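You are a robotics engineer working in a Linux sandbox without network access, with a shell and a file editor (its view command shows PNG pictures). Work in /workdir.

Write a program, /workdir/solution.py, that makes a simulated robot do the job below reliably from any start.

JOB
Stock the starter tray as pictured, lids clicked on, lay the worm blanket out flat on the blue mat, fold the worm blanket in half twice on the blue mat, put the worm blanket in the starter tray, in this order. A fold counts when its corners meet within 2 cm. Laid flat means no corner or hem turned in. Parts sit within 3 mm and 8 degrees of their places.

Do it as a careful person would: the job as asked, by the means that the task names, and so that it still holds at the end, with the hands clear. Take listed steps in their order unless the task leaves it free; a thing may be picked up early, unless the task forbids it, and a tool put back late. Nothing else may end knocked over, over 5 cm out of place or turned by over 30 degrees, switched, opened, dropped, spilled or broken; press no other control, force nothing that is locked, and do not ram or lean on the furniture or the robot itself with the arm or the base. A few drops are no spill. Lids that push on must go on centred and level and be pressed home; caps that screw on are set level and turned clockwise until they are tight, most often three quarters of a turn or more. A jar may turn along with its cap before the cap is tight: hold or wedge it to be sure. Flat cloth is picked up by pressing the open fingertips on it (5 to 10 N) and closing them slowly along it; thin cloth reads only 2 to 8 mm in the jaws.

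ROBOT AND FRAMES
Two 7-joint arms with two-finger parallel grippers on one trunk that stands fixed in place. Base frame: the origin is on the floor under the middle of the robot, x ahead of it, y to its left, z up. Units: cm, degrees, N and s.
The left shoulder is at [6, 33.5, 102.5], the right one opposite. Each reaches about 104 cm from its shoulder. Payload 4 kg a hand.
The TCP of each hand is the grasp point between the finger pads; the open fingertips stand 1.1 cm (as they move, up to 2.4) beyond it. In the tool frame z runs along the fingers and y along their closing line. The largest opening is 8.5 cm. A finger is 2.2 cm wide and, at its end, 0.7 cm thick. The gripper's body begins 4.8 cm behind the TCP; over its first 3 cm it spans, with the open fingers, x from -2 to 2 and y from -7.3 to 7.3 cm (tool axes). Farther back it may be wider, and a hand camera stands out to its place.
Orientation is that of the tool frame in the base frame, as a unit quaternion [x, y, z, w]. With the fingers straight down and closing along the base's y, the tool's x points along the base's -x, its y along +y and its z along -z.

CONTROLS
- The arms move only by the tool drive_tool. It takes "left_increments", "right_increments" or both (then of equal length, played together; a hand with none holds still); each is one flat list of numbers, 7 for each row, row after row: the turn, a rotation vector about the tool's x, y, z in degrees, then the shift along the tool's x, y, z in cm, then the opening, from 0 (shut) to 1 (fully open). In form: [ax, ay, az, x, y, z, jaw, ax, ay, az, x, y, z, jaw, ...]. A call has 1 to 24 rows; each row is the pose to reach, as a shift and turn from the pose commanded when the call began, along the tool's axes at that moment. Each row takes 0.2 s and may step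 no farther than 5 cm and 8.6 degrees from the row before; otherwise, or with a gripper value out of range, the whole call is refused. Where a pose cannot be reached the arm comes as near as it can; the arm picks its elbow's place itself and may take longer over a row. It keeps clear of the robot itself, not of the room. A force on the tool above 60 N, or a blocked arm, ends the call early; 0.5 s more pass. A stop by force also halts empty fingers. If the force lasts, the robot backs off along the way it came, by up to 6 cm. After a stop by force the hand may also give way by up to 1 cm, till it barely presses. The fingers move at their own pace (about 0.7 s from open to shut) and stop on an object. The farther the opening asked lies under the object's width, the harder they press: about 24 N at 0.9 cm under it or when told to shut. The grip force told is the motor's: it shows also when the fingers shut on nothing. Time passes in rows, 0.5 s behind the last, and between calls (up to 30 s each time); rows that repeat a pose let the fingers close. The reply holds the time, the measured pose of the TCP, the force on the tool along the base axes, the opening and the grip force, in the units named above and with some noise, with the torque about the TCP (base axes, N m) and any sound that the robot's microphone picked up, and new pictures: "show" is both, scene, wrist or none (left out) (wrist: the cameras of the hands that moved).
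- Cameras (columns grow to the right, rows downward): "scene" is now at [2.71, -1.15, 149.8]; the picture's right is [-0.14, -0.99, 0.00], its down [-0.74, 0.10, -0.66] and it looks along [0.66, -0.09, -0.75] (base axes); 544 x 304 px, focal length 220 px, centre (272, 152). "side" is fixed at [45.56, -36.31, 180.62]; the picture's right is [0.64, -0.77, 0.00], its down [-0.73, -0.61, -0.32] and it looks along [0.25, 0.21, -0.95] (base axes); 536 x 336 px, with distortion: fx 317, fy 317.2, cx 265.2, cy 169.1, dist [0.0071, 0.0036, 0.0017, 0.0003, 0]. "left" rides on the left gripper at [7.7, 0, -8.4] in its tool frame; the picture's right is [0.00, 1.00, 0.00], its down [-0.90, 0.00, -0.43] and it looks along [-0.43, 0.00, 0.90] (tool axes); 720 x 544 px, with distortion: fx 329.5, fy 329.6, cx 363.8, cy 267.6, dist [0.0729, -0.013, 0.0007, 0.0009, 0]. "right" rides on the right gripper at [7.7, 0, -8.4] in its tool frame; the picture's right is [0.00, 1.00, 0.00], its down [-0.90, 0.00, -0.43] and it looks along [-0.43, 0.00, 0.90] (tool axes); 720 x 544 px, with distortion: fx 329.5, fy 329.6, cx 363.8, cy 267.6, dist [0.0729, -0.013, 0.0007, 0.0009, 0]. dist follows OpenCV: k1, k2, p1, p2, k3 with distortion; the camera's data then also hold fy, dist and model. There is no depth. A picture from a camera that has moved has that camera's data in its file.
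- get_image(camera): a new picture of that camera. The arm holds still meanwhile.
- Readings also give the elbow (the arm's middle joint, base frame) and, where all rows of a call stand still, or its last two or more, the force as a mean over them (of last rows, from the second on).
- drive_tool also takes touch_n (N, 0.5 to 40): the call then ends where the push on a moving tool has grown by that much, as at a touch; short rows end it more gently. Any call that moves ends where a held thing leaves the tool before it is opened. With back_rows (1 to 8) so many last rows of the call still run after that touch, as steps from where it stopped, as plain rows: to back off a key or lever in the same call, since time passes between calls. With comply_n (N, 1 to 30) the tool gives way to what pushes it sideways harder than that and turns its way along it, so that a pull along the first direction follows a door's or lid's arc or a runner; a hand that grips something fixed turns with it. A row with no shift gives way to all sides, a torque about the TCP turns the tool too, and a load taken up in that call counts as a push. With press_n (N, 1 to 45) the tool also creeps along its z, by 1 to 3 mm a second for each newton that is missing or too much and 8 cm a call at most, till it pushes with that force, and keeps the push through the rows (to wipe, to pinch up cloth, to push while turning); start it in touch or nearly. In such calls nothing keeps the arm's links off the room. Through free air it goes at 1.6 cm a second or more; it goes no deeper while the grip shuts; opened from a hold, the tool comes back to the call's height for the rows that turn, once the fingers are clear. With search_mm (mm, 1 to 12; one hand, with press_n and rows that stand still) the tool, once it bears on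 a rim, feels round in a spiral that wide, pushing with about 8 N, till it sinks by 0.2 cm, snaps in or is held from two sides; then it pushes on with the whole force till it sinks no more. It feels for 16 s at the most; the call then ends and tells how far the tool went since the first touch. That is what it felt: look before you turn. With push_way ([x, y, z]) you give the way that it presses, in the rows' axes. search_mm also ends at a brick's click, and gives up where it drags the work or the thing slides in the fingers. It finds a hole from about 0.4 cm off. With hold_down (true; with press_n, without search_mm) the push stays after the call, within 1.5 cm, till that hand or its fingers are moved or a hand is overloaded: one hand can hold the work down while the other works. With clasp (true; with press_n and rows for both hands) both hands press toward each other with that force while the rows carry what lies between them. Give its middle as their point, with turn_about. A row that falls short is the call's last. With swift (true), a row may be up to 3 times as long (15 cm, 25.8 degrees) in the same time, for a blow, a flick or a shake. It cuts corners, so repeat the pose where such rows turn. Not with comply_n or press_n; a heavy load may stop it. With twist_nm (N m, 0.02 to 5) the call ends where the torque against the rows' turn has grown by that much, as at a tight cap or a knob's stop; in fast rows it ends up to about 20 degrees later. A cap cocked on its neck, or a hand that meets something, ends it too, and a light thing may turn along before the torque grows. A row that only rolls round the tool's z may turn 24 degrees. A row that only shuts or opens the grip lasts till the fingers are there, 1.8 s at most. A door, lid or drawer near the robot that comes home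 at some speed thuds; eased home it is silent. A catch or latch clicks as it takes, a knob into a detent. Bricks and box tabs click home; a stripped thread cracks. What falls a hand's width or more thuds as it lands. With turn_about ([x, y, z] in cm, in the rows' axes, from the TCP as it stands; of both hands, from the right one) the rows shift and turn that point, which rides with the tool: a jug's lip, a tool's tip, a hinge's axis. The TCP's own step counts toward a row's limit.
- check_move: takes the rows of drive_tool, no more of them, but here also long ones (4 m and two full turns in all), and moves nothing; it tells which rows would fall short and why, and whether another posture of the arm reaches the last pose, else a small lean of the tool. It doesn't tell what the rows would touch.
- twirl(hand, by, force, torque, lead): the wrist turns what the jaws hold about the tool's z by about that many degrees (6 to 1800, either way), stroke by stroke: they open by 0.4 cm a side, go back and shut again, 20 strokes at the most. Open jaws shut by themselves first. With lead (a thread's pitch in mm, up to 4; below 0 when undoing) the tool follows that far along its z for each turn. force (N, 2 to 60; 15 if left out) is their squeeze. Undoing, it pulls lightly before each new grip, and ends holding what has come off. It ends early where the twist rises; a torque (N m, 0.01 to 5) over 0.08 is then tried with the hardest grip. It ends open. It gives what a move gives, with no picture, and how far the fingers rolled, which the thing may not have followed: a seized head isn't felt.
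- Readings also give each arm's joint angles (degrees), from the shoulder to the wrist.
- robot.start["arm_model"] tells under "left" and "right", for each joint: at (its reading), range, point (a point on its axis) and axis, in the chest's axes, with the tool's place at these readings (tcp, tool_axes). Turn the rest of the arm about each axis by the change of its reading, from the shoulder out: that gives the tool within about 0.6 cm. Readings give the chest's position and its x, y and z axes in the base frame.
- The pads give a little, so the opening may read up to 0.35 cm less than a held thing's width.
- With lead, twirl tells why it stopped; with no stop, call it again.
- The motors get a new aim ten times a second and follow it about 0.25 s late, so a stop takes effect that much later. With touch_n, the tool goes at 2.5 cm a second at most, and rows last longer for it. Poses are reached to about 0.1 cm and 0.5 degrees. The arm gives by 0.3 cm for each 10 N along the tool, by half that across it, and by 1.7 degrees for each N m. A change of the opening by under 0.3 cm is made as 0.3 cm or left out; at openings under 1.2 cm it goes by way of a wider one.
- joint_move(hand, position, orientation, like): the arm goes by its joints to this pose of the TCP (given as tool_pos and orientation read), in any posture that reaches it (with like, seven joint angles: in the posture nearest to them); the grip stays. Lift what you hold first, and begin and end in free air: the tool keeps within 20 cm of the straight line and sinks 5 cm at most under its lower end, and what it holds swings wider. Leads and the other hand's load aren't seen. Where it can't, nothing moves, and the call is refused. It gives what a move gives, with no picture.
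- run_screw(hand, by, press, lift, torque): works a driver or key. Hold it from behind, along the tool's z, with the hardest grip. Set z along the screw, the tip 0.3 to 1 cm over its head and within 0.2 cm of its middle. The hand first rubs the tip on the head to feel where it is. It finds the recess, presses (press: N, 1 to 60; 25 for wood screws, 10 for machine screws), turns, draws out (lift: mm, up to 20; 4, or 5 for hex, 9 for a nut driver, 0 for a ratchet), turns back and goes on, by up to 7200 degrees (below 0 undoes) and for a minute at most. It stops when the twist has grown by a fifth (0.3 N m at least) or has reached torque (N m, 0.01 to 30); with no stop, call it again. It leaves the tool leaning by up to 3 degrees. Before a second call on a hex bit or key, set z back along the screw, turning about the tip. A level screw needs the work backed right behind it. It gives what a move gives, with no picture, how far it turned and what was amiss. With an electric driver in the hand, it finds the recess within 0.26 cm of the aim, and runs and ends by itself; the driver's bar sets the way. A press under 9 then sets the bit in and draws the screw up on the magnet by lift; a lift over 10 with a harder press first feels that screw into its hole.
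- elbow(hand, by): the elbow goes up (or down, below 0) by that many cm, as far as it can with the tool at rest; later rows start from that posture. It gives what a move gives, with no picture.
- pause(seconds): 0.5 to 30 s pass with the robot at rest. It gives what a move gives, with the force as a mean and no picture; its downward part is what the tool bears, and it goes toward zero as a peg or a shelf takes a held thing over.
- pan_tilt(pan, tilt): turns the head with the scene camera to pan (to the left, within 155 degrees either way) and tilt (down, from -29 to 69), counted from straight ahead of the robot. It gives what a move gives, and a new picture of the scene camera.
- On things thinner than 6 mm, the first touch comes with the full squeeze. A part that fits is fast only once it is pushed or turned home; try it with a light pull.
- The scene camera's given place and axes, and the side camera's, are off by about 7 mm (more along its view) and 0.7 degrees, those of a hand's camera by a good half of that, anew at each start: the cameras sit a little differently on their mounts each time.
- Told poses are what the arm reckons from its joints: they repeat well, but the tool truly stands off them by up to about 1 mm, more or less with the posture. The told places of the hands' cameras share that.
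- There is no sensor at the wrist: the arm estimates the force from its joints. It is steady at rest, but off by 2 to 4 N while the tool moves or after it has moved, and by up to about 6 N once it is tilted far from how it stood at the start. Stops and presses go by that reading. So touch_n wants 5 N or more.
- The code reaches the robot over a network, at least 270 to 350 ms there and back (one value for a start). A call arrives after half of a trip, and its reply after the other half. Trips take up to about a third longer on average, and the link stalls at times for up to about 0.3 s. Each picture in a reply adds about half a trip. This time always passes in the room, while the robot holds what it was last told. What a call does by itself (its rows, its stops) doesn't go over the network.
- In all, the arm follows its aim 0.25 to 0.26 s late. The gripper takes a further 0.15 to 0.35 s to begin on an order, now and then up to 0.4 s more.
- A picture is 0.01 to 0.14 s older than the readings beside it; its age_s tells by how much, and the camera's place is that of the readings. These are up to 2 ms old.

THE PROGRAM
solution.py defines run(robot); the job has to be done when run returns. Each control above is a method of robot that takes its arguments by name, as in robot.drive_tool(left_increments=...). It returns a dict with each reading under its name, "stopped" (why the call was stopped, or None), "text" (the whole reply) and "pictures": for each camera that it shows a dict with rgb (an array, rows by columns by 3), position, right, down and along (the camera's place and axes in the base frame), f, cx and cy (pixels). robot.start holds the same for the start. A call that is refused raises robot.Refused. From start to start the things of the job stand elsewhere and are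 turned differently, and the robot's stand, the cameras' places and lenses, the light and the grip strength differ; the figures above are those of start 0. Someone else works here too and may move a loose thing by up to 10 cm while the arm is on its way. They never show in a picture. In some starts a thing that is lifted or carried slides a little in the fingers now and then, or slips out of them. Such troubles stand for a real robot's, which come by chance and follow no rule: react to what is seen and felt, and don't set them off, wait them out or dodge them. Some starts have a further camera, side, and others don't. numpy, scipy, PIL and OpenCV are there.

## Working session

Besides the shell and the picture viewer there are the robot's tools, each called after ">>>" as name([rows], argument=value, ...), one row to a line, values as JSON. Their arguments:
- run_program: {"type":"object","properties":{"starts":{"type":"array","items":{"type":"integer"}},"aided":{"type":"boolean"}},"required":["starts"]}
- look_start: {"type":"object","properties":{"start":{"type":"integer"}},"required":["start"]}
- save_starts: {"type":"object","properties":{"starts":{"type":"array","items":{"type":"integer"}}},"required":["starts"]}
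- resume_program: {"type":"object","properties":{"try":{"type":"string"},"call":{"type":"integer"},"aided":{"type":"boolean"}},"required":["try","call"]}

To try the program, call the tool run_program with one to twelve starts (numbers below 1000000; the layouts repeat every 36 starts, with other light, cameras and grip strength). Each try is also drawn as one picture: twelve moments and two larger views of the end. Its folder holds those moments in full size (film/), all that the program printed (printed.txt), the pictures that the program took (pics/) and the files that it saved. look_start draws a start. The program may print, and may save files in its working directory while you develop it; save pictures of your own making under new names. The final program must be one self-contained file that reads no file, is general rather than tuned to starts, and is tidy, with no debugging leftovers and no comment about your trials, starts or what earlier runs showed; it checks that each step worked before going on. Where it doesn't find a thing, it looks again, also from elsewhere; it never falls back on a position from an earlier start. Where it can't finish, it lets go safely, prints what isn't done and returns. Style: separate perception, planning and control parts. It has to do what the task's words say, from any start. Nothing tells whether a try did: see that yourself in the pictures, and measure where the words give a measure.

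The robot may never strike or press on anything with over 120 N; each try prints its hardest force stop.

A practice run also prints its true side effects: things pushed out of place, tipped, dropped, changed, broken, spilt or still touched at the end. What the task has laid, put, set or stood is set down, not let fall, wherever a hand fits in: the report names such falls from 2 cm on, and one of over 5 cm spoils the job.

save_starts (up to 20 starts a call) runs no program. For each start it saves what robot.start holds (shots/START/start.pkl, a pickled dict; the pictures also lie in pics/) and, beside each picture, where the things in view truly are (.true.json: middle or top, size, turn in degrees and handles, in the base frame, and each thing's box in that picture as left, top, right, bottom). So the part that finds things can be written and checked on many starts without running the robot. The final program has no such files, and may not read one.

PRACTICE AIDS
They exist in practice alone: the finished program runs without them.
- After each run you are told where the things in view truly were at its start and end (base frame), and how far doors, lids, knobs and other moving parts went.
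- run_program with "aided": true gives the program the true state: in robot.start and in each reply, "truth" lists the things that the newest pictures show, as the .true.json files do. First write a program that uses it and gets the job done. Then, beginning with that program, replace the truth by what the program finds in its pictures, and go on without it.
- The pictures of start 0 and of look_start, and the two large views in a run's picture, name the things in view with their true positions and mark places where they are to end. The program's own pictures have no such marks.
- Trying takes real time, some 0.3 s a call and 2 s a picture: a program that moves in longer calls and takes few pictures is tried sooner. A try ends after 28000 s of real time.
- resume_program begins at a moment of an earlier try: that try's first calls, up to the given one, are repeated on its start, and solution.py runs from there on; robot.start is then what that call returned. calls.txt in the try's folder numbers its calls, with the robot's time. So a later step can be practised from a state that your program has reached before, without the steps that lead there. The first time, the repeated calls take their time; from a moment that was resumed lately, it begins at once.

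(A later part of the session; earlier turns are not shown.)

```bash
cd /workdir; for s in 0 1 2; do echo "=== $s"; grep -E '^@|^TRUE|^trouble|SHORT|STOP' runs/024_start$s/log.txt | cut -c1-210 | grep -vE '^@ (aim|close|held|laid|MAT)' ; done
```

```text
=== 0
25 t62/100 seat_part:1250<bring<install {'touch_n': 7} r[ 85.2  -42.79  79.75] F[0 1 2] w3.53 g22 STOP stopped in row 7 (right hand): the force on the tool changed by as much as was asked  
42 t90/144 seat_part:1250<bring<install {'touch_n': 7} r[ 80.45 -42.77  79.66] F[0 0 1] w3.57 g22 STOP stopped in row 7 (right hand): the force on the tool changed by as much as was asked  
59 t117/185 seat_part:1250<bring<install {'touch_n': 7} r[ 75.19 -42.8   79.77] F[0 1 3] w3.57 g23 STOP stopped in row 8 (right hand): the force on the tool changed by as much as was asked  
76 t143/225 seat_part:1250<bring<install {'touch_n': 7} r[ 70.17 -42.8   80.71] F[1 2 1] w3.59 g22 STOP stopped in row 7 (right hand): the force on the tool changed by as much as was asked  
trouble: the green lid is no longer where it was seen
105 t189/299 seat_part:1250<bring<install {'touch_n': 7} r[ 85.09 -42.74  81.79] F[2 2 1] w3.89 g23 STOP stopped in row 6 (right hand): the force on the tool changed by as much as was asked  
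124 t222/357 seat_part:1250<bring<install {'touch_n': 7} r[ 80.46 -42.78  81.74] F[-1  2  2] w3.84 g22 STOP stopped in row 6 (right hand): the force on the tool changed by as much as was asked  
143 t254/411 seat_part:1250<bring<install {'touch_n': 7} r[ 75.27 -42.79  81.82] F[0 1 1] w3.89 g23 STOP stopped in row 6 (right hand): the force on the tool changed by as much as was asked  
162 t288/467 seat_part:1250<bring<install {'touch_n': 7} r[ 70.11 -42.77  84.68] F[-1  1  1] w2.44 g22 STOP stopped in row 6 (right hand): the force on the tool changed by as much as was asked  
@ STOCKED t297 {'green': 2, 'blue': 2, 'red': 2, 'yellow': 2}
TRUE survey [[65.1, 10.3, 74.3], [60.9, -3.6, 75.1], [66.4, 13.2, 79.0], [67.2, 19.8, 74.3]] open 0.23 top 80.8 dist [14.5, 18.1, 8.1, 9.7, 5.7, 24.2]
@ SEEN t315 cover 0.23 sides [8.7, 24.2, 6.1, 22.5] skew 2.9 bulge [3.1, 0.6, 3.0, 0.9] flaw [4.0, 4.2, 5.3, 6.8] mis [21.1, 21.1, 7.2] at [66.7, 6.6] -21
@ OPEN_UP t315 call 181
TRUE pinched [[65.1, 10.3, 74.3], [60.9, -3.7, 75.0], [68.2, 14.4, 77.7], [66.4, 19.4, 74.3]] open 0.23 top 80.6 dist [14.6, 19.7, 6.3, 9.2, 6.2, 23.8]
@ TAIL left [62.1  6.4] flaw 3.7 length 42.3 l[ 62.1  27.8 102. ] w0.27 r[ 51.5 -22.  101.4] w8.53
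TRUE tail [[64.2, 22.0, 79.4], [63.3, 5.7, 78.4], [62.0, 25.9, 74.3], [62.1, 28.9, 100.4]] open 0.22 top 103.3 dist [16.4, 20.7, 26.3, 22.2, 6.8, 32.0]
   SHORT right 0.7 [29.1, 59.5, -2.2, 64.8, -18.0, 42.2, 56.0]
TRUE pinched [[64.3, 22.0, 79.4], [63.9, 4.1, 75.7], [62.0, 25.9, 74.3], [62.1, 28.9, 100.5]] open 0.2 top 103.4 dist [18.3, 21.9, 26.4, 22.3, 6.8, 35.1]
@ taut 40.8 l[65.5 26.7 96.1] w0.27 r[ 65.3 -14.1  96.2] w0.23 [array([ 0., -2.,  0.]), array([-0.,  4., -2.])]
TRUE laid [[74.6, 10.3, 74.3], [57.9, -18.5, 74.6], [75.7, 0.9, 74.3], [57.6, 27.1, 74.3]] open 0.52 top 76.8 dist [33.3, 26.3, 31.8, 23.9, 9.5, 45.6]
TRUE survey [[74.2, 10.0, 74.3], [57.0, -19.0, 74.4], [75.6, 0.9, 74.3], [53.4, 24.6, 74.3]] open 0.55 top 76.7 dist [33.7, 27.2, 32.5, 25.4, 9.2, 43.7]
@ SEEN t391 cover 0.57 sides [25.6, 44.9, 5.7, 38.6] skew 8.9 bulge [5.7, 2.1, 5.4, 2.7] flaw [1.1, 8.5, 12.3, 5.6] mis [21.5, 26.5, 26.5] at [59.5, -3.2] -2
TRUE survey [[74.2, 10.0, 74.3], [56.9, -18.9, 74.4], [75.6, 0.9, 74.3], [53.4, 24.6, 74.3]] open 0.56 top 76.6 dist [33.7, 27.2, 32.5, 25.4, 9.2, 43.6]
@ SEEN t400 cover 0.56 sides [21.8, 42.6, 25.7, 13.5] skew 1.4 bulge [2.3, 2.0, 1.7, 0.6] flaw [9.8, 8.2, 8.4, 5.3] mis [23.7, 24.2, 24.2] at [61.5, 3.5] 4
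@ OPEN_UP t400 call 212
TRUE pinched [[73.7, 10.0, 74.5], [56.6, -18.5, 74.3], [75.6, 0.9, 74.3], [54.7, 24.9, 74.3]] open 0.54 top 76.7 dist [33.2, 27.2, 31.8, 24.1, 9.3, 43.4]
@ TAIL left [59.7 -1.2] flaw 4.8 length 36.0 l[61.8 27.9 88.1] w0.27 r[ 51.6 -22.  101.4] w8.53
TRUE tail [[62.1, 25.4, 87.4], [70.9, 0.8, 74.3], [69.1, 6.7, 74.6], [68.4, 14.6, 75.7]] open 0.37 top 89.1 dist [29.2, 6.2, 8.0, 17.1, 23.7, 14.1]
TRUE pinched [[62.1, 25.4, 87.4], [70.1, 0.6, 74.3], [68.5, 5.0, 74.5], [68.5, 14.7, 75.6]] open 0.34 top 89.1 dist [29.2, 4.7, 9.8, 17.2, 25.0, 14.2]
@ TAIL right [57.9 -0.7] flaw 3.2 length 37.4 l[ 51.6  32.  101.4] w8.48 r[ 62.1 -17.1 102.2] w0.21
TRUE tail [[59.9, -2.1, 75.3], [63.5, -16.6, 89.0], [64.8, -20.4, 100.2], [61.0, 0.1, 77.3]] open 0.21 top 103.8 dist [20.3, 11.9, 31.0, 3.2, 31.3, 20.5]
TRUE pinched [[59.9, -2.1, 74.7], [63.2, -16.6, 88.9], [64.7, -20.5, 100.2], [60.5, -1.0, 75.1]] open 0.19 top 103.8 dist [20.6, 12.0, 32.1, 1.3, 31.8, 21.0]
@ TAIL left [58.1  8.1] flaw 11.6 length 40.8 l[ 61.8  27.9 102.3] w0.23 r[ 51.5 -21.9 101.5] w8.48
TRUE tail [[62.3, 37.1, 81.2], [56.8, 11.0, 74.8], [61.6, 19.5, 75.6], [62.9, 28.9, 100.9]] open 0.19 top 104.0 dist [27.4, 9.8, 27.0, 21.3, 18.5, 32.2]
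TRUE pinched [[65.5, 33.5, 80.5], [57.5, 10.8, 74.8], [61.6, 20.2, 75.1], [62.9, 28.8, 100.9]] open 0.18 top 103.9 dist [24.7, 10.3, 27.2, 21.1, 14.9, 32.2]
261 t544/1461 tauten:1447<open_up<lay_flat {'touch_n': 6} l[65.36 24.52 98.83] F[ 0 -4  1] w0.23 g24 r[ 65.52 -11.96  98.87] F[2 4 0] w0.4 g24 STOP stopped in row 7 (right hand): the force on the tool changed b
@ taut 36.4 l[65.4 24.5 96.2] w0.23 r[ 65.5 -11.9  96.3] w0.4 [array([ 1., -2.,  1.]), array([1., 4., 0.])]
TRUE laid [[71.9, 10.4, 74.3], [54.3, -11.8, 74.7], [74.8, -3.4, 74.3], [57.7, 25.3, 74.3]] open 0.48 top 78.1 dist [28.3, 22.2, 33.4, 20.6, 14.1, 37.3]
TRUE survey [[71.5, 10.7, 74.3], [54.3, -12.0, 74.6], [74.8, -3.5, 74.3], [58.9, 22.0, 74.3]] open 0.48 top 78.1 dist [28.5, 22.2, 30.1, 16.9, 14.6, 34.3]
@ SEEN t559 cover 0.49 sides [19.2, 42.1, 28.0, 16.0] skew 6.0 bulge [4.2, 2.6, 5.5, 2.6] flaw [3.9, 7.5, 23.1, 7.4] mis [21.2, 23.7, 23.7] at [59.0, -3.1] -5
TRUE survey [[71.5, 10.7, 74.3], [53.6, -12.3, 74.6], [74.8, -3.5, 74.3], [58.9, 22.0, 74.3]] open 0.49 top 77.6 dist [29.1, 23.0, 30.1, 16.9, 14.6, 34.7]
@ SEEN t566 cover 0.49 sides [19.1, 36.5, 22.9, 15.6] skew 0.4 bulge [4.5, 2.8, 1.3, 1.7] flaw [4.2, 6.0, 14.2, 2.3] mis [21.6, 18.1, 18.1] at [61.2, 2.6] 0
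@ OPEN_UP t566 call 273
TRUE pinched [[71.5, 10.7, 74.3], [54.3, -12.5, 75.9], [73.6, -3.5, 74.7], [58.9, 22.0, 74.3]] open 0.48 top 77.5 dist [28.9, 21.3, 29.4, 16.9, 14.4, 34.8]
@ TAIL left [65.3  5.6] flaw 9.9 length 43.2 l[ 62.2  27.8 102.3] w0.27 r[ 51.6 -22.  101.4] w8.48
TRUE tail [[65.7, 5.8, 74.3], [55.4, 32.7, 80.9], [62.4, 25.3, 101.9], [60.0, 18.1, 74.4]] open 0.2 top 103.5 dist [29.6, 23.3, 28.5, 13.6, 34.0, 16.6]
TRUE pinched [[65.2, 5.6, 75.1], [56.2, 32.3, 80.7], [62.3, 25.3, 101.9], [60.0, 18.2, 74.4]] open 0.17 top 103.5 dist [28.7, 23.1, 28.5, 13.6, 33.4, 15.9]
@ taut 40.5 l[65.4 26.6 96.1] w0.27 r[ 65.6 -13.9  96.2] w0.4 [array([ 0., -3.,  0.]), array([ 2.,  7., -2.])]
TRUE laid [[56.3, -16.6, 76.2], [74.8, 13.0, 74.9], [56.5, 23.5, 75.1], [63.9, -1.9, 77.0]] open 0.41 top 77.9 dist [34.9, 21.1, 26.5, 16.6, 40.1, 18.6]
TRUE survey [[56.3, -16.9, 76.2], [74.5, 12.6, 74.9], [52.4, 23.8, 74.1], [66.2, -3.0, 77.4]] open 0.46 top 77.8 dist [34.7, 24.8, 30.3, 17.1, 40.9, 17.8]
@ SEEN t638 cover 0.46 sides [25.6, 41.6, 16.7, 19.4] skew 2.7 bulge [2.5, 1.7, 1.4, 1.4] flaw [1.8, 5.5, 4.4, 3.8] mis [17.8, 23.2, 23.2] at [60.1, 5.3] 5
TRUE pinched [[56.3, -16.9, 76.2], [74.2, 12.6, 75.6], [52.9, 24.0, 74.2], [65.5, -2.9, 77.5]] open 0.45 top 77.8 dist [34.5, 24.2, 29.9, 16.8, 41.1, 17.9]
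@ SPREAD t652 call 305 1
307 t657/1915 tauten:1447<spread<open_up {'touch_n': 6} l[69.65 25.32 94.87] F[-1 -1  0] w0.17 g24 r[69.01 -8.63 94.75] F[ 2  4 -2] w0.4 g24 STOP stopped in row 6 (right hand): the force on the tool changed by 
@ taut 33.5 l[69.5 25.1 92.1] w0.17 r[69.6 -8.4 92. ] w0.4 [array([-1.,  1.,  0.]), array([ 1.,  1., -0.])]
TRUE laid [[82.2, -9.4, 74.8], [83.1, 27.0, 75.7], [56.4, 24.5, 74.3], [64.5, -7.2, 74.3]] open 0.77 top 76.7 dist [36.4, 26.9, 32.7, 17.8, 42.6, 39.0]
TRUE survey [[81.8, -9.6, 74.5], [83.4, 26.7, 75.0], [56.4, 24.5, 74.3], [64.5, -7.2, 74.3]] open 0.79 top 76.6 dist [36.3, 27.1, 32.7, 17.5, 42.5, 38.8]
@ SEEN t678 cover 0.79 sides [26.7, 33.2, 18.4, 36.3] skew 2.4 bulge [1.5, 0.4, 1.6, 2.2] flaw [0.9, 1.8, 5.8, 5.0] mis [8.8, 17.9, 17.9] at [71.2, 9.0] 1
   SHORT right 0.9 [38.7, 75.0, 32.5, 37.7, -2.7, 56.1, -65.5]
TRUE pinched [[82.4, -9.8, 75.3], [82.6, 25.9, 75.7], [56.5, 24.4, 74.3], [64.8, -7.7, 74.3]] open 0.75 top 76.6 dist [35.7, 26.2, 33.2, 17.8, 42.9, 38.0]
@ SPREAD t698 call 323 1
325 t703/2101 tauten:1447<spread<lay_flat {'touch_n': 6} l[69.54 25.09 94.72] F[-1 -1 -1] w0.17 g24 r[69.79 -8.33 94.82] F[1 4 0] w0.4 g24 STOP stopped in row 5 (right hand): the force on the tool changed by as
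@ taut 32.9 l[69.4 24.8 92.1] w0.17 r[69.6 -8.2 92.2] w0.4 [array([-2.,  1., -1.]), array([0., 3., 0.])]
TRUE laid [[84.7, -9.2, 74.9], [82.4, 26.6, 76.0], [56.4, 22.7, 74.3], [66.8, -8.6, 74.3]] open 0.76 top 76.9 dist [35.9, 26.3, 33.0, 17.9, 42.6, 38.5]
TRUE survey [[83.8, -9.4, 74.5], [82.6, 26.9, 75.1], [56.4, 22.7, 74.3], [66.8, -8.6, 74.3]] open 0.77 top 77.0 dist [36.3, 26.5, 33.0, 17.0, 42.2, 38.9]
@ SEEN t722 cover 0.78 sides [26.2, 33.8, 18.2, 36.6] skew 2.6 bulge [1.1, 0.4, 2.0, 2.9] flaw [2.7, 1.7, 4.6, 10.0] mis [9.0, 18.2, 18.2] at [72.2, 8.2] 4
   SHORT right 0.7 [21.4, 64.1, -2.6, 50.1, 2.8, 66.0, 40.4]
TRUE pinched [[83.5, -9.6, 74.3], [82.2, 26.9, 75.5], [58.5, 21.0, 75.4], [66.9, -8.7, 75.9]] open 0.7 top 76.9 dist [36.5, 24.4, 30.9, 16.7, 39.5, 38.8]
@ SPREAD t737 call 341 -1
@ taut 35.7 l[69.5 26.2 92.1] w0.23 r[69.5 -9.5 92. ] w0.23 [array([-1.,  0.,  0.]), array([ 1.,  3., -0.])]
TRUE laid [[81.1, -10.1, 75.7], [82.3, 27.3, 75.0], [57.5, 26.6, 75.5], [56.7, -8.9, 75.9]] open 0.84 top 77.4 dist [37.4, 24.8, 35.5, 24.4, 43.6, 44.3]
TRUE survey [[81.2, -10.1, 75.7], [82.3, 27.3, 75.0], [56.9, 26.5, 74.3], [56.0, -9.1, 74.3]] open 0.91 top 75.7 dist [37.4, 25.4, 35.6, 25.3, 44.0, 44.9]
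@ SEEN t760 cover 0.93 sides [25.5, 35.2, 25.5, 37.3] skew 0.2 bulge [0.8, 0.9, 0.4, 0.4] flaw [0.5, 3.7, 2.2, 1.9] mis [2.0, 18.9, 18.9] at [69.6, 8.6] -0
@ WIPE t760 call 350
TRUE survey [[81.1, -10.0, 75.7], [82.3, 27.3, 75.0], [56.4, 27.6, 74.3], [55.9, -9.6, 74.3]] open 0.93 top 75.7 dist [37.3, 25.9, 37.2, 25.2, 45.0, 45.4]
@ SEEN t772 cover 0.94 sides [25.7, 36.4, 25.7, 37.3] skew 0.3 bulge [0.8, 1.6, 0.3, 0.3] flaw [0.5, 4.9, 2.0, 1.4] mis [1.6, 18.9, 18.9] at [69.3, 8.7] -0
@ WIPE t772 call 357
TRUE survey [[80.7, -10.1, 75.7], [82.4, 27.2, 75.0], [56.1, 27.2, 74.3], [55.4, -10.2, 74.3]] open 0.94 top 75.7 dist [37.3, 26.3, 37.4, 25.3, 44.7, 46.1]
@ SEEN t785 cover 0.95 sides [26.0, 36.6, 25.7, 37.3] skew 0.8 bulge [0.7, 1.3, 0.2, 0.3] flaw [0.5, 3.8, 1.5, 1.4] mis [1.5, 18.9, 18.9] at [69.0, 8.3] -0
@ FOLD_ACROSS t785 call 364
TRUE survey [[80.7, -10.1, 75.7], [82.4, 27.2, 75.0], [56.1, 27.2, 74.3], [55.4, -10.2, 74.3]] open 0.94 top 75.7 dist [37.3, 26.3, 37.4, 25.3, 44.7, 46.1]
@ SEEN t788 cover 0.95 sides [26.1, 36.6, 25.7, 37.2] skew 0.9 bulge [0.6, 1.3, 0.2, 0.2] flaw [0.6, 3.9, 1.0, 1.6] mis [1.5, 18.8, 18.8] at [69.0, 8.4] -0
TRUE pinched [[80.9, -8.4, 75.8], [83.4, 24.7, 74.8], [56.2, 26.0, 74.3], [55.6, -8.2, 74.3]] open 0.88 top 76.4 dist [33.2, 27.2, 34.2, 25.3, 42.4, 43.1]
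TRUE laid [[80.5, 14.6, 74.3], [82.8, 13.3, 75.3], [55.5, 14.6, 74.5], [54.7, 14.4, 74.6]] open 0.48 top 76.4 dist [2.8, 27.3, 0.8, 25.8, 25.0, 28.1]
@ FOLD_AGAIN t820 call 379
TRUE survey [[80.6, 14.5, 74.3], [82.8, 13.3, 75.1], [55.5, 14.6, 74.5], [54.7, 14.4, 74.6]] open 0.5 top 75.9 dist [2.6, 27.3, 0.8, 25.9, 25.1, 28.1]
@ SEEN t825 cover 0.51 sides [27.8, 18.1, 27.4, 17.2] skew 0.0 bulge [0.3, 1.3, 0.2, 0.2] flaw [3.7, 1.5, 0.9, 1.3] mis [20.0, 1.3, 14.5] at [68.6, 5.0] 0
trouble: the blanket does not lie as it should
@ BACK_OFF t825 call 382
TRUE survey [[80.6, 14.5, 74.3], [82.8, 13.3, 75.1], [55.5, 14.6, 74.5], [54.7, 14.4, 74.6]] open 0.5 top 75.9 dist [2.6, 27.3, 0.8, 25.9, 25.1, 28.1]
@ SEEN t838 cover 0.50 sides [27.8, 18.4, 27.3, 17.3] skew 0.0 bulge [0.3, 1.2, 0.2, 0.2] flaw [3.8, 1.1, 0.8, 1.0] mis [19.9, 1.2, 14.5] at [68.6, 5.0] -0
@ OPEN_UP t838 call 391
TRUE pinched [[80.8, 14.1, 74.3], [82.3, 12.7, 75.7], [54.9, 13.1, 74.5], [54.2, 13.2, 74.3]] open 0.48 top 76.4 dist [2.5, 27.4, 0.7, 26.6, 25.9, 28.1]
@ TAIL left [65.1  1.8] flaw 0.8 length 33.1 l[61.8 27.9 88.2] w0.17 r[ 51.6 -22.  101.4] w8.53
TRUE tail [[65.2, 1.8, 74.3], [63.1, 4.6, 75.6], [62.5, 28.8, 75.2], [61.3, 20.6, 74.6]] open 0.29 top 89.0 dist [3.7, 24.2, 8.3, 19.2, 27.1, 16.1]
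   SHORT right 0.7 [16.3, 67.9, -23.0, 49.1, 1.7, 60.6, 77.2]
TRUE pinched [[64.9, 2.7, 74.6], [64.3, 4.7, 75.2], [63.1, 28.3, 75.0], [61.3, 20.8, 74.6]] open 0.27 top 89.0 dist [2.2, 23.6, 7.7, 18.5, 25.7, 16.4]
@ TAIL right [59.5  8.2] flaw 6.2 length 32.4 l[ 51.6  31.9 101.4] w8.48 r[ 61.9 -17.2  88.2] w0.27
TRUE tail [[62.0, -19.5, 87.8], [61.9, -17.2, 88.7], [70.0, 1.2, 74.3], [65.4, -1.9, 74.4]] open 0.23 top 89.9 dist [2.5, 24.7, 5.5, 22.4, 26.0, 21.2]
TRUE pinched [[62.0, -19.5, 87.8], [61.8, -17.2, 88.7], [70.3, 1.6, 74.3], [65.4, -2.0, 74.3]] open 0.2 top 89.8 dist [2.5, 25.2, 6.1, 22.4, 26.4, 21.2]
@ TAIL left [58.4  3.4] flaw 4.0 length 31.4 l[61.8 27.8 88.1] w0.23 r[ 51.5 -21.9 101.5] w8.48
TRUE tail [[59.1, 3.5, 74.9], [57.4, 6.2, 74.9], [64.2, 27.9, 80.0], [66.0, 25.5, 74.9]] open 0.19 top 89.8 dist [3.2, 23.3, 5.9, 23.1, 25.4, 21.1]
TRUE pinched [[58.8, 4.1, 76.4], [58.9, 5.6, 74.6], [64.1, 27.9, 79.9], [65.7, 25.4, 74.8]] open 0.17 top 89.8 dist [2.3, 23.5, 5.9, 22.4, 24.6, 20.9]
@ TAIL right [57.3  6.5] flaw 5.6 length 30.7 l[ 51.6  32.1 101.4] w8.53 r[ 62.  -17.2  88.2] w0.36
TRUE tail [[62.1, -18.9, 89.7], [61.8, -17.2, 88.1], [68.9, -0.9, 74.3], [65.8, -4.9, 74.9]] open 0.21 top 90.6 dist [2.4, 22.5, 5.1, 20.7, 24.6, 18.5]
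TRUE pinched [[62.1, -18.9, 89.8], [61.8, -17.2, 88.1], [68.1, 0.1, 74.3], [65.8, -4.9, 74.9]] open 0.18 top 90.6 dist [2.4, 23.0, 5.5, 20.8, 25.2, 18.5]
trouble: two opposite corners were not found
@ BACK_OFF t1039 call 462
TRUE survey [[62.7, -4.2, 75.5], [63.1, -1.7, 74.3], [71.0, 17.6, 74.3], [70.2, 12.9, 74.7]] open 0.22 top 79.4 dist [2.8, 20.9, 4.8, 18.7, 23.4, 16.2]
@ SEEN t1054 cover 0.23 sides [11.4, 24.9, 6.8, 19.4] skew 0.4 bulge [1.2, 1.3, 2.2, 1.0] flaw [5.2, 4.1, 6.7, 7.1] mis [20.4, 20.4, 6.5] at [64.3, 9.0] -4
@ OPEN_UP t1054 call 471
TRUE pinched [[62.7, -4.2, 75.5], [61.8, -1.5, 74.7], [71.3, 18.1, 74.3], [70.3, 12.9, 74.6]] open 0.22 top 78.9 dist [3.0, 21.8, 5.3, 18.7, 23.9, 16.7]
@ TAIL left [55.3  7.1] flaw 6.3 length 27.7 l[61.8 27.8 88.2] w0.44 r[ 51.5 -22.  101.4] w8.53
TRUE tail [[56.0, 7.5, 75.7], [52.6, 13.8, 74.1], [66.2, 25.2, 83.5], [67.7, 25.1, 78.0]] open 0.2 top 91.4 dist [7.3, 20.1, 5.7, 21.3, 21.9, 19.3]
TRUE pinched [[55.6, 8.1, 76.9], [52.6, 13.5, 74.1], [66.3, 25.1, 83.5], [67.7, 24.7, 78.0]] open 0.19 top 91.4 dist [6.8, 20.3, 5.7, 20.6, 21.1, 19.2]
@ TAIL right [60.8  5.8] flaw 1.8 length 44.0 l[ 51.6  32.  101.4] w8.53 r[ 62.  -17.1 102.1] w0.32
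TRUE tail [[61.8, -18.6, 104.3], [55.4, -6.4, 74.3], [60.9, 6.0, 74.3], [69.4, -12.2, 86.1]] open 0.21 top 104.3 dist [33.0, 13.6, 23.3, 20.7, 38.8, 19.2]
< truncated lines 119-375 >
...mis [23.4, 23.4, 9.5] at [70.9, 10.9] -42
@ OPEN_UP t297 call 169
TRUE pinched [[70.4, 14.2, 74.3], [62.2, 1.4, 75.8], [75.2, 15.5, 77.2], [77.3, 22.4, 74.4]] open 0.22 top 80.3 dist [15.3, 19.2, 7.7, 10.7, 5.8, 25.9]
@ TAIL left [67. 10.] flaw 2.3 length 39.3 l[ 62.1  28.3 102.3] w0.2 r[ 51.5 -21.9 101.5] w8.48
TRUE tail [[65.5, 28.9, 80.6], [66.9, 9.9, 74.3], [64.1, 35.0, 75.5], [64.0, 30.8, 101.0]] open 0.24 top 103.4 dist [20.1, 25.3, 25.8, 20.5, 8.1, 34.0]
TRUE pinched [[65.8, 28.4, 80.5], [68.2, 10.5, 75.3], [61.4, 30.6, 74.5], [64.0, 30.6, 100.7]] open 0.19 top 103.3 dist [18.8, 21.2, 26.3, 20.4, 7.8, 32.7]
@ TAIL right [63.   9.8] flaw 6.6 length 47.6 l[ 51.6  31.9 101.4] w8.48 r[ 62.2 -16.8 102.3] w0.24
TRUE tail [[63.7, -1.9, 74.3], [63.2, -19.1, 102.9], [65.1, -23.7, 82.8], [63.3, 9.9, 75.2]] open 0.24 top 103.1 dist [33.4, 20.7, 34.5, 11.8, 23.4, 40.1]
TRUE pinched [[63.7, -1.9, 74.3], [63.2, -19.1, 102.9], [65.4, -22.9, 82.5], [63.2, 8.1, 76.2]] open 0.22 top 103.1 dist [33.4, 20.9, 31.7, 10.2, 22.6, 38.1]
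@ taut 41.0 l[65.6 27.1 96.3] w0.2 r[ 65.6 -13.9  96.1] w0.24 [array([-0., -0.,  0.]), array([2., 2., 1.])]
TRUE laid [[75.7, 14.7, 74.3], [54.7, -15.1, 74.4], [75.7, -2.3, 74.3], [58.3, 28.7, 74.8]] open 0.56 top 77.1 dist [36.5, 24.6, 35.6, 22.3, 17.0, 43.9]
TRUE survey [[75.7, 14.6, 74.3], [54.7, -15.1, 74.4], [75.6, -2.5, 74.3], [57.8, 28.1, 75.2]] open 0.55 top 76.6 dist [36.4, 24.4, 35.4, 22.4, 17.1, 43.3]
@ SEEN t408 cover 0.56 sides [23.7, 43.9, 24.5, 17.2] skew 1.0 bulge [5.1, 1.7, 0.7, 1.6] flaw [1.1, 11.8, 4.7, 2.3] mis [20.0, 25.5, 25.5] at [62.7, 6.0] -1
TRUE pinched [[75.2, 14.7, 75.0], [54.7, -15.0, 74.4], [75.6, -2.5, 74.3], [57.8, 28.1, 75.2]] open 0.54 top 76.6 dist [36.1, 24.4, 35.4, 22.0, 17.2, 43.2]
@ SPREAD t436 call 214 1
@ taut 35.4 l[69.8 26.4 92.3] w0.12 r[69.6 -9.  92.4] w0.24 [array([ 0., -2., -2.]), array([1., 5., 2.])]
TRUE laid [[83.2, 28.2, 75.5], [80.1, -8.8, 74.6], [72.4, 12.5, 74.4], [59.5, 27.4, 75.6]] open 0.41 top 77.1 dist [37.1, 22.6, 19.7, 23.7, 19.1, 41.7]
TRUE survey [[83.1, 27.2, 74.3], [80.6, -9.4, 74.3], [72.5, 12.4, 74.3], [59.6, 27.4, 75.6]] open 0.42 top 77.1 dist [36.7, 23.3, 19.8, 23.5, 18.2, 42.4]
@ SEEN t462 cover 0.41 sides [22.8, 42.3, 2.0, 34.7] skew 6.9 bulge [0.4, 1.1, 1.5, 0.3] flaw [5.3, 10.9, 9.7, 13.0] mis [25.2, 25.2, 23.9] at [74.8, 13.2] 0
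@ OPEN_UP t462 call 223
TRUE pinched [[82.7, 27.4, 74.4], [80.0, -9.5, 74.6], [72.5, 12.4, 74.3], [62.2, 27.3, 75.7]] open 0.42 top 77.2 dist [37.0, 23.2, 18.2, 20.5, 18.1, 40.9]
@ TAIL left [61.1  1.9] flaw 7.9 length 47.4 l[ 62.4  28.2 102.3] w0.2 r[ 51.5 -22.  101.4] w8.52
TRUE tail [[58.4, 36.5, 80.6], [60.7, 1.8, 74.3], [61.8, 22.1, 74.3], [63.5, 28.9, 103.3]] open 0.19 top 104.5 dist [35.3, 20.3, 29.8, 24.5, 16.1, 39.8]
TRUE pinched [[57.3, 35.9, 80.6], [61.6, 3.7, 77.0], [62.0, 22.2, 74.3], [63.5, 28.8, 103.4]] open 0.17 top 104.5 dist [32.7, 18.7, 29.9, 24.7, 15.8, 36.5]
@ taut 40.8 l[65.8 27.1 96.3] w0.2 r[ 65.6 -13.7  96.4] w0.28 [array([ 1., -1., -2.]), array([2., 3., 1.])]
TRUE laid [[74.6, 13.7, 74.7], [56.2, -15.1, 77.7], [75.3, -0.1, 74.3], [57.7, 27.2, 77.0]] open 0.52 top 77.8 dist [34.3, 24.5, 32.6, 21.8, 13.8, 42.3]
TRUE survey [[74.4, 13.9, 74.6], [56.2, -15.1, 77.7], [75.3, -0.1, 74.3], [56.5, 26.6, 74.7]] open 0.53 top 77.7 dist [34.4, 24.5, 32.7, 21.9, 14.0, 41.8]
@ SEEN t534 cover 0.54 sides [23.3, 47.7, 0.3, 40.6] skew 7.0 bulge [7.6, 1.8, 2.8, 0.0] flaw [0.8, 12.0, 22.4, 10.7] mis [26.9, 29.3, 29.3] at [61.0, 1.1] -0
TRUE pinched [[73.8, 14.0, 75.0], [56.2, -15.1, 77.7], [75.3, -0.1, 74.3], [56.5, 26.6, 74.7]] open 0.52 top 77.7 dist [34.1, 24.5, 32.7, 21.4, 14.2, 41.8]
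@ SPREAD t547 call 255 1
257 t552/1529 tauten:1447<spread<open_up {'touch_n': 6} l[69.96 25.81 94.93] F[ 0 -1 -1] w0.12 g40 r[69.58 -8.04 94.98] F[2 6 2] w0.28 g9 STOP stopped in row 5 (right hand): the force on the tool changed by as 
@ taut 33.6 l[69.8 25.5 92.3] w0.12 r[69.6 -8.1 92.1] w0.28 [array([ 1.,  0., -0.]), array([1., 4., 2.])]
TRUE laid [[83.0, 27.2, 75.2], [81.8, -8.2, 76.4], [72.6, 14.3, 74.3], [60.9, 25.8, 74.7]] open 0.4 top 77.4 dist [35.4, 24.4, 16.4, 22.1, 16.6, 39.9]
TRUE survey [[83.0, 26.9, 74.5], [81.5, -8.0, 76.8], [72.6, 14.2, 74.3], [60.8, 25.8, 74.8]] open 0.41 top 77.5 dist [35.0, 24.0, 16.6, 22.2, 16.4, 39.7]
@ SEEN t571 cover 0.40 sides [23.5, 40.1, 2.0, 34.6] skew 6.4 bulge [0.7, 0.8, 1.8, 0.5] flaw [4.8, 7.1, 13.2, 13.9] mis [25.2, 25.2, 21.7] at [75.0, 12.6] 2
@ OPEN_UP t571 call 265
TRUE pinched [[81.9, 27.3, 74.4], [80.7, -7.8, 77.0], [72.6, 14.2, 74.3], [61.4, 25.0, 74.4]] open 0.39 top 77.5 dist [35.2, 23.6, 15.6, 20.6, 16.1, 38.1]
@ TAIL left [57.8  7. ] flaw 6.6 length 42.2 l[ 62.2  28.2 102.3] w0.48 r[ 51.6 -22.  101.5] w8.48
TRUE tail [[58.9, 27.9, 83.3], [57.8, 8.1, 74.3], [63.9, 21.0, 74.3], [62.2, 29.2, 101.7]] open 0.21 top 104.7 dist [21.8, 14.3, 28.7, 18.7, 12.4, 34.9]
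TRUE pinched [[57.9, 30.2, 83.6], [58.5, 6.9, 75.0], [64.0, 21.1, 74.3], [62.2, 29.1, 101.7]] open 0.19 top 104.7 dist [24.8, 15.2, 28.6, 18.6, 14.4, 34.9]
@ taut 40.5 l[65.6 27.  96.3] w0.48 r[ 65.6 -13.5  96.3] w0.24 [array([ 1., -2., -1.]), array([2., 6., 3.])]
TRUE laid [[73.5, 13.8, 74.6], [56.8, -16.3, 75.2], [70.7, -2.9, 74.3], [56.5, 27.4, 75.2]] open 0.45 top 78.1 dist [34.4, 19.3, 33.5, 21.8, 16.9, 43.7]
TRUE survey [[73.4, 13.4, 74.7], [56.8, -16.4, 75.2], [70.8, -3.4, 74.3], [58.3, 24.7, 74.3]] open 0.47 top 77.3 dist [34.1, 19.1, 30.8, 18.9, 17.0, 41.1]
@ SEEN t645 cover 0.49 sides [21.3, 49.7, 2.0, 41.4] skew 7.4 bulge [4.9, 0.7, 3.1, 0.0] flaw [0.8, 8.4, 24.7, 5.7] mis [25.2, 31.3, 31.3] at [59.2, -1.1] -6
TRUE pinched [[72.8, 13.6, 74.9], [56.8, -16.4, 75.2], [70.8, -3.4, 74.3], [58.3, 24.7, 74.3]] open 0.46 top 77.4 dist [34.0, 19.1, 30.8, 18.3, 17.1, 41.1]
@ SPREAD t659 call 297 1
299 t664/2002 tauten:1447<spread<open_up {'touch_n': 6} l[69.84 25.35 95.  ] F[ 0 -2  0] w0.16 g40 r[69.39 -7.96 94.89] F[3 4 2] w0.24 g41 STOP stopped in row 6 (left hand): the force on the tool changed by as 
@ taut 33.1 l[69.6 25.1 92.2] w0.16 r[69.6 -8.  92.1] w0.24 [array([-0., -1., -1.]), array([3., 3., 2.])]
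TRUE laid [[83.1, 26.9, 75.2], [83.1, -8.3, 74.4], [77.4, 10.1, 74.3], [60.4, 24.6, 76.4]] open 0.48 top 77.8 dist [35.2, 19.3, 22.4, 22.8, 17.8, 40.0]
TRUE survey [[83.0, 26.6, 74.6], [83.5, -8.3, 74.3], [77.4, 10.1, 74.3], [60.3, 24.6, 76.5]] open 0.5 top 77.8 dist [34.9, 19.4, 22.5, 22.9, 17.4, 40.3]
@ SEEN t685 cover 0.49 sides [23.2, 40.4, 2.6, 34.9] skew 5.3 bulge [0.9, 0.6, 2.0, 0.2] flaw [4.1, 3.9, 11.9, 11.9] mis [24.6, 24.6, 22.0] at [74.6, 11.5] 4
@ OPEN_UP t685 call 307
314 t700/2133 close_on:1414<take<take_diagonal  l[61.49 22.94 77.37] F[ 0  2 -2] w0.0 g33 STOP stopped in row 4 (left hand): the held thing left the tool   | B [[82.4, 27.0, 74.5], [83.5, -8.3, 74.3], [77.4, 10
trouble: stopped in row 4 (left hand): the held thing left the tool
@ BACK_OFF t700 call 314
TRUE survey [[82.4, 27.0, 74.5], [83.5, -8.3, 74.3], [77.4, 10.1, 74.3], [56.4, 23.5, 76.0]] open 0.5 top 76.9 dist [35.3, 19.4, 25.0, 26.3, 17.6, 41.8]
@ SEEN t714 cover 0.50 sides [25.7, 41.1, 2.8, 35.6] skew 5.7 bulge [0.7, 0.4, 1.2, 0.3] flaw [0.8, 7.4, 11.2, 11.0] mis [24.4, 24.4, 22.7] at [74.1, 11.9] 3
@ OPEN_UP t714 call 323
   SHORT left 0.9 [13.9, 69.4, 3.0, 41.6, 16.9, 59.5, -67.3]
TRUE pinched [[82.1, 26.9, 76.4], [83.6, -7.9, 74.3], [77.4, 10.0, 74.3], [56.8, 23.9, 76.0]] open 0.48 top 77.3 dist [34.9, 18.9, 24.9, 25.5, 17.7, 41.6]
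@ TAIL left [60.5 12.7] flaw 5.2 length 36.5 l[ 62.3  28.2 102.4] w0.28 r[ 51.5 -22.  101.4] w8.52
TRUE tail [[62.4, 25.9, 104.6], [65.2, 18.8, 74.4], [51.5, 14.4, 74.7], [71.0, 29.0, 82.6]] open 0.21 top 104.6 dist [31.1, 14.4, 25.6, 23.8, 33.8, 14.3]
TRUE pinched [[62.4, 25.9, 104.6], [65.2, 19.4, 74.3], [51.5, 14.3, 74.7], [71.1, 29.4, 82.4]] open 0.19 top 104.6 dist [31.1, 14.6, 25.9, 24.1, 33.9, 14.2]
@ TAIL right [58.7 11.8] flaw 8.5 length 35.7 l[ 51.6  32.  101.4] w8.52 r[ 61.9 -16.9  88.4] w0.24
TRUE tail [[53.0, 10.4, 75.3], [63.9, -13.5, 83.0], [59.4, -17.0, 75.0], [58.7, 12.0, 75.1]] open 0.26 top 91.2 dist [27.4, 9.8, 29.0, 5.9, 28.1, 27.2]
TRUE pinched [[53.1, 10.6, 75.0], [63.8, -13.5, 83.0], [58.8, -16.8, 75.0], [59.4, 12.0, 76.2]] open 0.25 top 91.2 dist [27.6, 10.0, 28.8, 6.6, 28.0, 26.8]
@ TAIL left [57.7  5.5] flaw 10.1 length 43.7 l[ 62.4  28.2 102.3] w0.24 r[ 51.5 -22.  101.4] w8.52
TRUE tail [[59.2, 27.6, 78.3], [58.4, 5.5, 74.3], [65.9, 17.8, 74.3], [63.5, 30.8, 102.5]] open 0.19 top 104.1 dist [22.5, 14.4, 31.1, 24.8, 12.5, 38.2]
TRUE pinched [[60.0, 30.8, 78.4], [58.3, 5.4, 74.3], [65.9, 17.8, 74.3], [63.5, 30.8, 102.5]] open 0.18 top 104.1 dist [25.8, 14.5, 31.1, 24.4, 14.9, 38.3]
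@ taut 40.3 l[65.7 26.6 96.4] w0.28 r[ 65.6 -13.6  96.4] w0.28 [array([ 1., -5., -1.]), array([2., 7., 3.])]
TRUE laid [[74.5, 13.4, 75.4], [61.0, -15.6, 74.1], [68.5, -5.0, 74.3], [57.0, 29.0, 76.3]] open 0.48 top 77.5 dist [32.0, 13.0, 35.9, 23.5, 19.4, 44.8]
TRUE survey [[74.5, 13.6, 75.1], [60.7, -16.0, 74.1], [69.1, -6.4, 74.3], [56.6, 25.1, 74.3]] open 0.5 top 77.4 dist [32.7, 12.8, 33.9, 21.3, 20.7, 41.3]
@ SEEN t873 cover 0.51 sides [23.0, 41.9, 6.9, 31.9] skew 4.7 bulge [3.7, 1.4, 0.7, 3.2] flaw [1.0, 12.1, 6.9, 6.8] mis [20.3, 23.5, 23.5] at [60.4, 2.9] 0
TRUE pinched [[74.0, 13.7, 76.7], [60.7, -16.0, 74.1], [69.1, -6.5, 74.3], [56.6, 25.1, 74.3]] open 0.48 top 77.4 dist [32.6, 12.7, 34.0, 20.9, 20.9, 41.3]
@ SPREAD t897 call 384 1
@ taut 35.7 l[69.6 26.5 92.2] w0.2 r[69.5 -9.3 92.3] w0.28 [array([ 2., -2., -1.]), array([2., 4., 2.])]
TRUE laid [[83.3, 28.3, 77.1], [75.7, -5.7, 75.9], [72.0, 3.7, 74.3], [62.6, 24.1, 74.3]] open 0.41 top 77.1 dist [34.9, 10.2, 22.5, 21.3, 27.2, 32.6]
TRUE survey [[84.4, 27.8, 75.6], [74.5, -5.4, 75.2], [72.0, 3.7, 74.3], [62.6, 24.1, 74.4]] open 0.42 top 76.9 dist [34.6, 9.5, 22.5, 22.1, 27.1, 31.8]
@ SEEN t921 cover 0.42 sides [22.7, 35.1, 5.0, 36.6] skew 1.4 bulge [0.9, 0.7, 2.9, 1.3] flaw [2.2, 7.0, 9.2, 9.9] mis [22.2, 22.2, 18.2] at [75.8, 11.3] 9
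trouble: the fingers did not catch the blanket
@ BACK_OFF t937 call 401
TRUE survey [[84.5, 26.5, 74.6], [73.7, -6.1, 75.0], [72.1, 3.6, 74.3], [63.0, 23.6, 74.4]] open 0.43 top 77.1 dist [34.3, 9.9, 22.0, 21.7, 26.0, 31.6]
@ SEEN t953 cover 0.42 sides [21.3, 33.1, 7.8, 35.5] skew 3.0 bulge [0.9, 0.8, 3.1, 1.1] flaw [3.8, 6.9, 4.3, 8.0] mis [19.4, 19.4, 17.1] at [75.9, 10.6] -2
@ OPEN_UP t953 call 410
TRUE pinched [[83.1, 26.1, 74.6], [73.7, -6.1, 75.0], [72.1, 3.6, 74.3], [63.6, 23.8, 74.4]] open 0.41 top 77.2 dist [33.5, 9.9, 21.9, 19.6, 25.0, 31.6]
@ TAIL left [59.8 14.2] flaw 9.8 length 35.0 l[ 62.2  28.2 102.3] w0.28 r[ 51.6 -22.  101.4] w8.52
TRUE tail [[62.4, 26.2, 102.7], [63.1, 17.4, 75.8], [52.1, 14.9, 74.1], [70.8, 29.0, 87.5]] open 0.19 top 104.1 dist [28.3, 11.4, 27.0, 17.6, 32.4, 18.2]
TRUE pinched [[62.4, 26.1, 102.7], [62.0, 16.1, 75.5], [52.1, 15.0, 74.1], [70.2, 29.1, 87.0]] open 0.2 top 104.1 dist [29.0, 10.1, 26.3, 17.8, 32.4, 19.2]
@ TAIL right [65.9  2.9] flaw 4.1 length 40.7 l[ 51.6  32.  101.4] w8.52 r[ 62.1 -16.9 102.4] w0.4
TRUE tail [[54.0, -3.2, 74.8], [64.7, -18.4, 101.2], [56.8, -17.3, 88.8], [65.6, 2.8, 74.3]] open 0.21 top 104.1 dist [32.3, 14.7, 26.3, 13.1, 20.1, 34.3]
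TRUE pinched [[54.0, -3.2, 74.8], [64.8, -18.2, 101.2], [56.3, -19.4, 88.8], [64.5, 2.9, 75.0]] open 0.19 top 104.0 dist [32.2, 15.1, 27.5, 12.1, 21.5, 33.6]
443 t1062/3793 tauten:1447<open_up<lay_flat {'touch_n': 6} l[65.6  26.28 98.93] F[0 0 0] w0.0 g0 r[ 65.54 -12.9   98.77] F[1 0 2] w0.4 g6 STOP stopped in row 10 (left hand): the held thing left the tool   | B [
trouble: stopped in row 10 (left hand): the held thing left the tool
@ BACK_OFF t1062 call 443
TRUE survey [[60.8, 11.8, 76.0], [66.5, -4.7, 77.7], [56.4, -1.4, 75.5], [64.0, 9.5, 76.7]] open 0.21 top 80.3 dist [17.5, 10.9, 13.3, 4.0, 13.9, 14.5]
@ SEEN t1081 cover 0.21 sides [6.5, 15.7, 12.8, 19.5] skew 5.7 bulge [5.4, 0.7, 1.9, 2.0] flaw [4.0, 4.2, 7.1, 5.9] mis [21.5, 20.7, 6.8] at [64.6, 0.3] -19
@ OPEN_UP t1081 call 453
TRUE pinched [[61.5, 11.3, 76.2], [66.4, -4.6, 77.7], [56.3, -1.4, 75.5], [63.1, 9.0, 76.4]] open 0.21 top 80.5 dist [16.7, 10.8, 12.5, 2.8, 13.7, 14.1]
@ TAIL left [63.5 10.8] flaw 9.1 length 38.4 l[ 62.3  28.2 102.2] w0.32 r[ 51.5 -22.  101.4] w8.52
TRUE tail [[62.2, 30.3, 103.2], [56.5, 13.6, 75.2], [63.6, 12.4, 74.3], [62.5, 27.1, 104.0]] open 0.15 top 104.6 dist [33.1, 7.3, 33.2, 3.3, 34.0, 32.4]
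TRUE pinched [[62.2, 30.2, 103.2], [57.3, 13.6, 75.7], [63.2, 12.5, 74.9], [62.5, 27.1, 104.0]] open 0.14 top 104.6 dist [32.5, 6.1, 32.6, 3.2, 33.4, 31.8]
@ TAIL right [62.4 13.5] flaw 7.8 length 37.3 l[ 51.7  32.  101.4] w8.52 r[ 62.  -16.8  88.3] w0.4
TRUE tail [[62.1, 13.5, 74.3], [61.2, -16.4, 82.0], [61.9, -16.8, 87.9], [71.5, 10.9, 74.3]] open 0.31 top 90.2 dist [30.9, 6.0, 32.3, 9.8, 33.2, 30.2]
TRUE pinched [[62.6, 13.4, 74.3], [60.9, -16.3, 82.0], [61.9, -16.8, 87.9], [70.9, 11.0, 74.3]] open 0.29 top 90.2 dist [30.7, 6.0, 32.2, 8.6, 33.1, 30.1]
@ TAIL left [61.   7.9] flaw 7.4 length 41.5 l[ 62.3  28.3 102.4] w0.28 r[ 51.7 -22.  101.3] w8.52
TRUE tail [[64.1, 32.9, 88.6], [67.5, 10.0, 74.3], [65.9, 7.8, 75.3], [67.1, 31.4, 96.7]] open 0.21 top 104.0 dist [27.2, 2.9, 31.9, 8.8, 28.5, 31.0]
TRUE pinched [[63.6, 34.0, 88.9], [67.0, 10.5, 74.3], [63.7, 8.3, 75.8], [66.9, 31.6, 96.7]] open 0.19 top 104.0 dist [27.9, 4.2, 31.5, 8.8, 28.8, 30.8]
502 t1224/4561 tauten:1447<open_up<lay_flat {'touch_n': 6} l[65.75 25.04 99.  ] F[0 2 1] w0.16 g0 r[ 65.67 -11.64  98.96] F[1 0 1] w0.36 g10 STOP stopped in row 7 (left hand): the force on the tool changed by a
trouble: the blanket slipped out of the fingers
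@ BACK_OFF t1225 call 503
TRUE survey [[65.1, 10.8, 74.3], [67.6, -3.4, 76.7], [63.5, -5.2, 76.7], [71.2, 6.8, 74.4]] open 0.17 top 80.7 dist [14.6, 4.5, 14.4, 7.3, 16.3, 11.1]
@ SEEN t1245 cover 0.17 sides [16.0, 12.1, 9.4, 11.3] skew 4.1 bulge [1.4, 2.4, 1.5, 1.5] flaw [6.0, 9.3, 7.2, 4.5] mis [25.9, 17.8, 7.1] at [66.5, 2.0] -38
@ OPEN_UP t1245 call 513
TRUE pinched [[64.6, 10.0, 74.3], [65.8, -4.1, 76.4], [65.4, -6.0, 75.8], [71.2, 6.8, 74.4]] open 0.16 top 80.8 dist [14.3, 2.0, 14.1, 7.3, 16.1, 12.3]
trouble: the blanket's lowest point was not found
trouble: the blanket's lowest point was not found
trouble: the blanket's lowest point was not found
trouble: the blanket's lowest point was not found
@ BACK_OFF t1338 call 547
TRUE survey [[59.7, 16.6, 76.5], [64.8, 18.6, 78.3], [63.3, 15.5, 76.7], [61.0, 13.9, 75.5]] open 0.13 top 80.7 dist [5.8, 3.8, 3.0, 3.2, 3.8, 6.7]
@ SEEN t1353 cover 0.13 sides [6.5, 12.9, 6.4, 14.0] skew 4.3 bulge [2.7, 0.6, 2.1, 0.8] flaw [4.1, 8.2, 6.4, 5.6] mis [24.3, 20.8, 6.9] at [63.5, 22.5] 0
@ OPEN_UP t1353 call 557
TRUE pinched [[59.8, 16.4, 76.7], [63.8, 18.5, 78.2], [60.1, 15.9, 78.0], [61.0, 13.9, 75.5]] open 0.13 top 80.1 dist [4.8, 4.5, 3.3, 3.0, 1.4, 6.0]
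trouble: the blanket's lowest point was not found
trouble: the blanket's lowest point was not found
```

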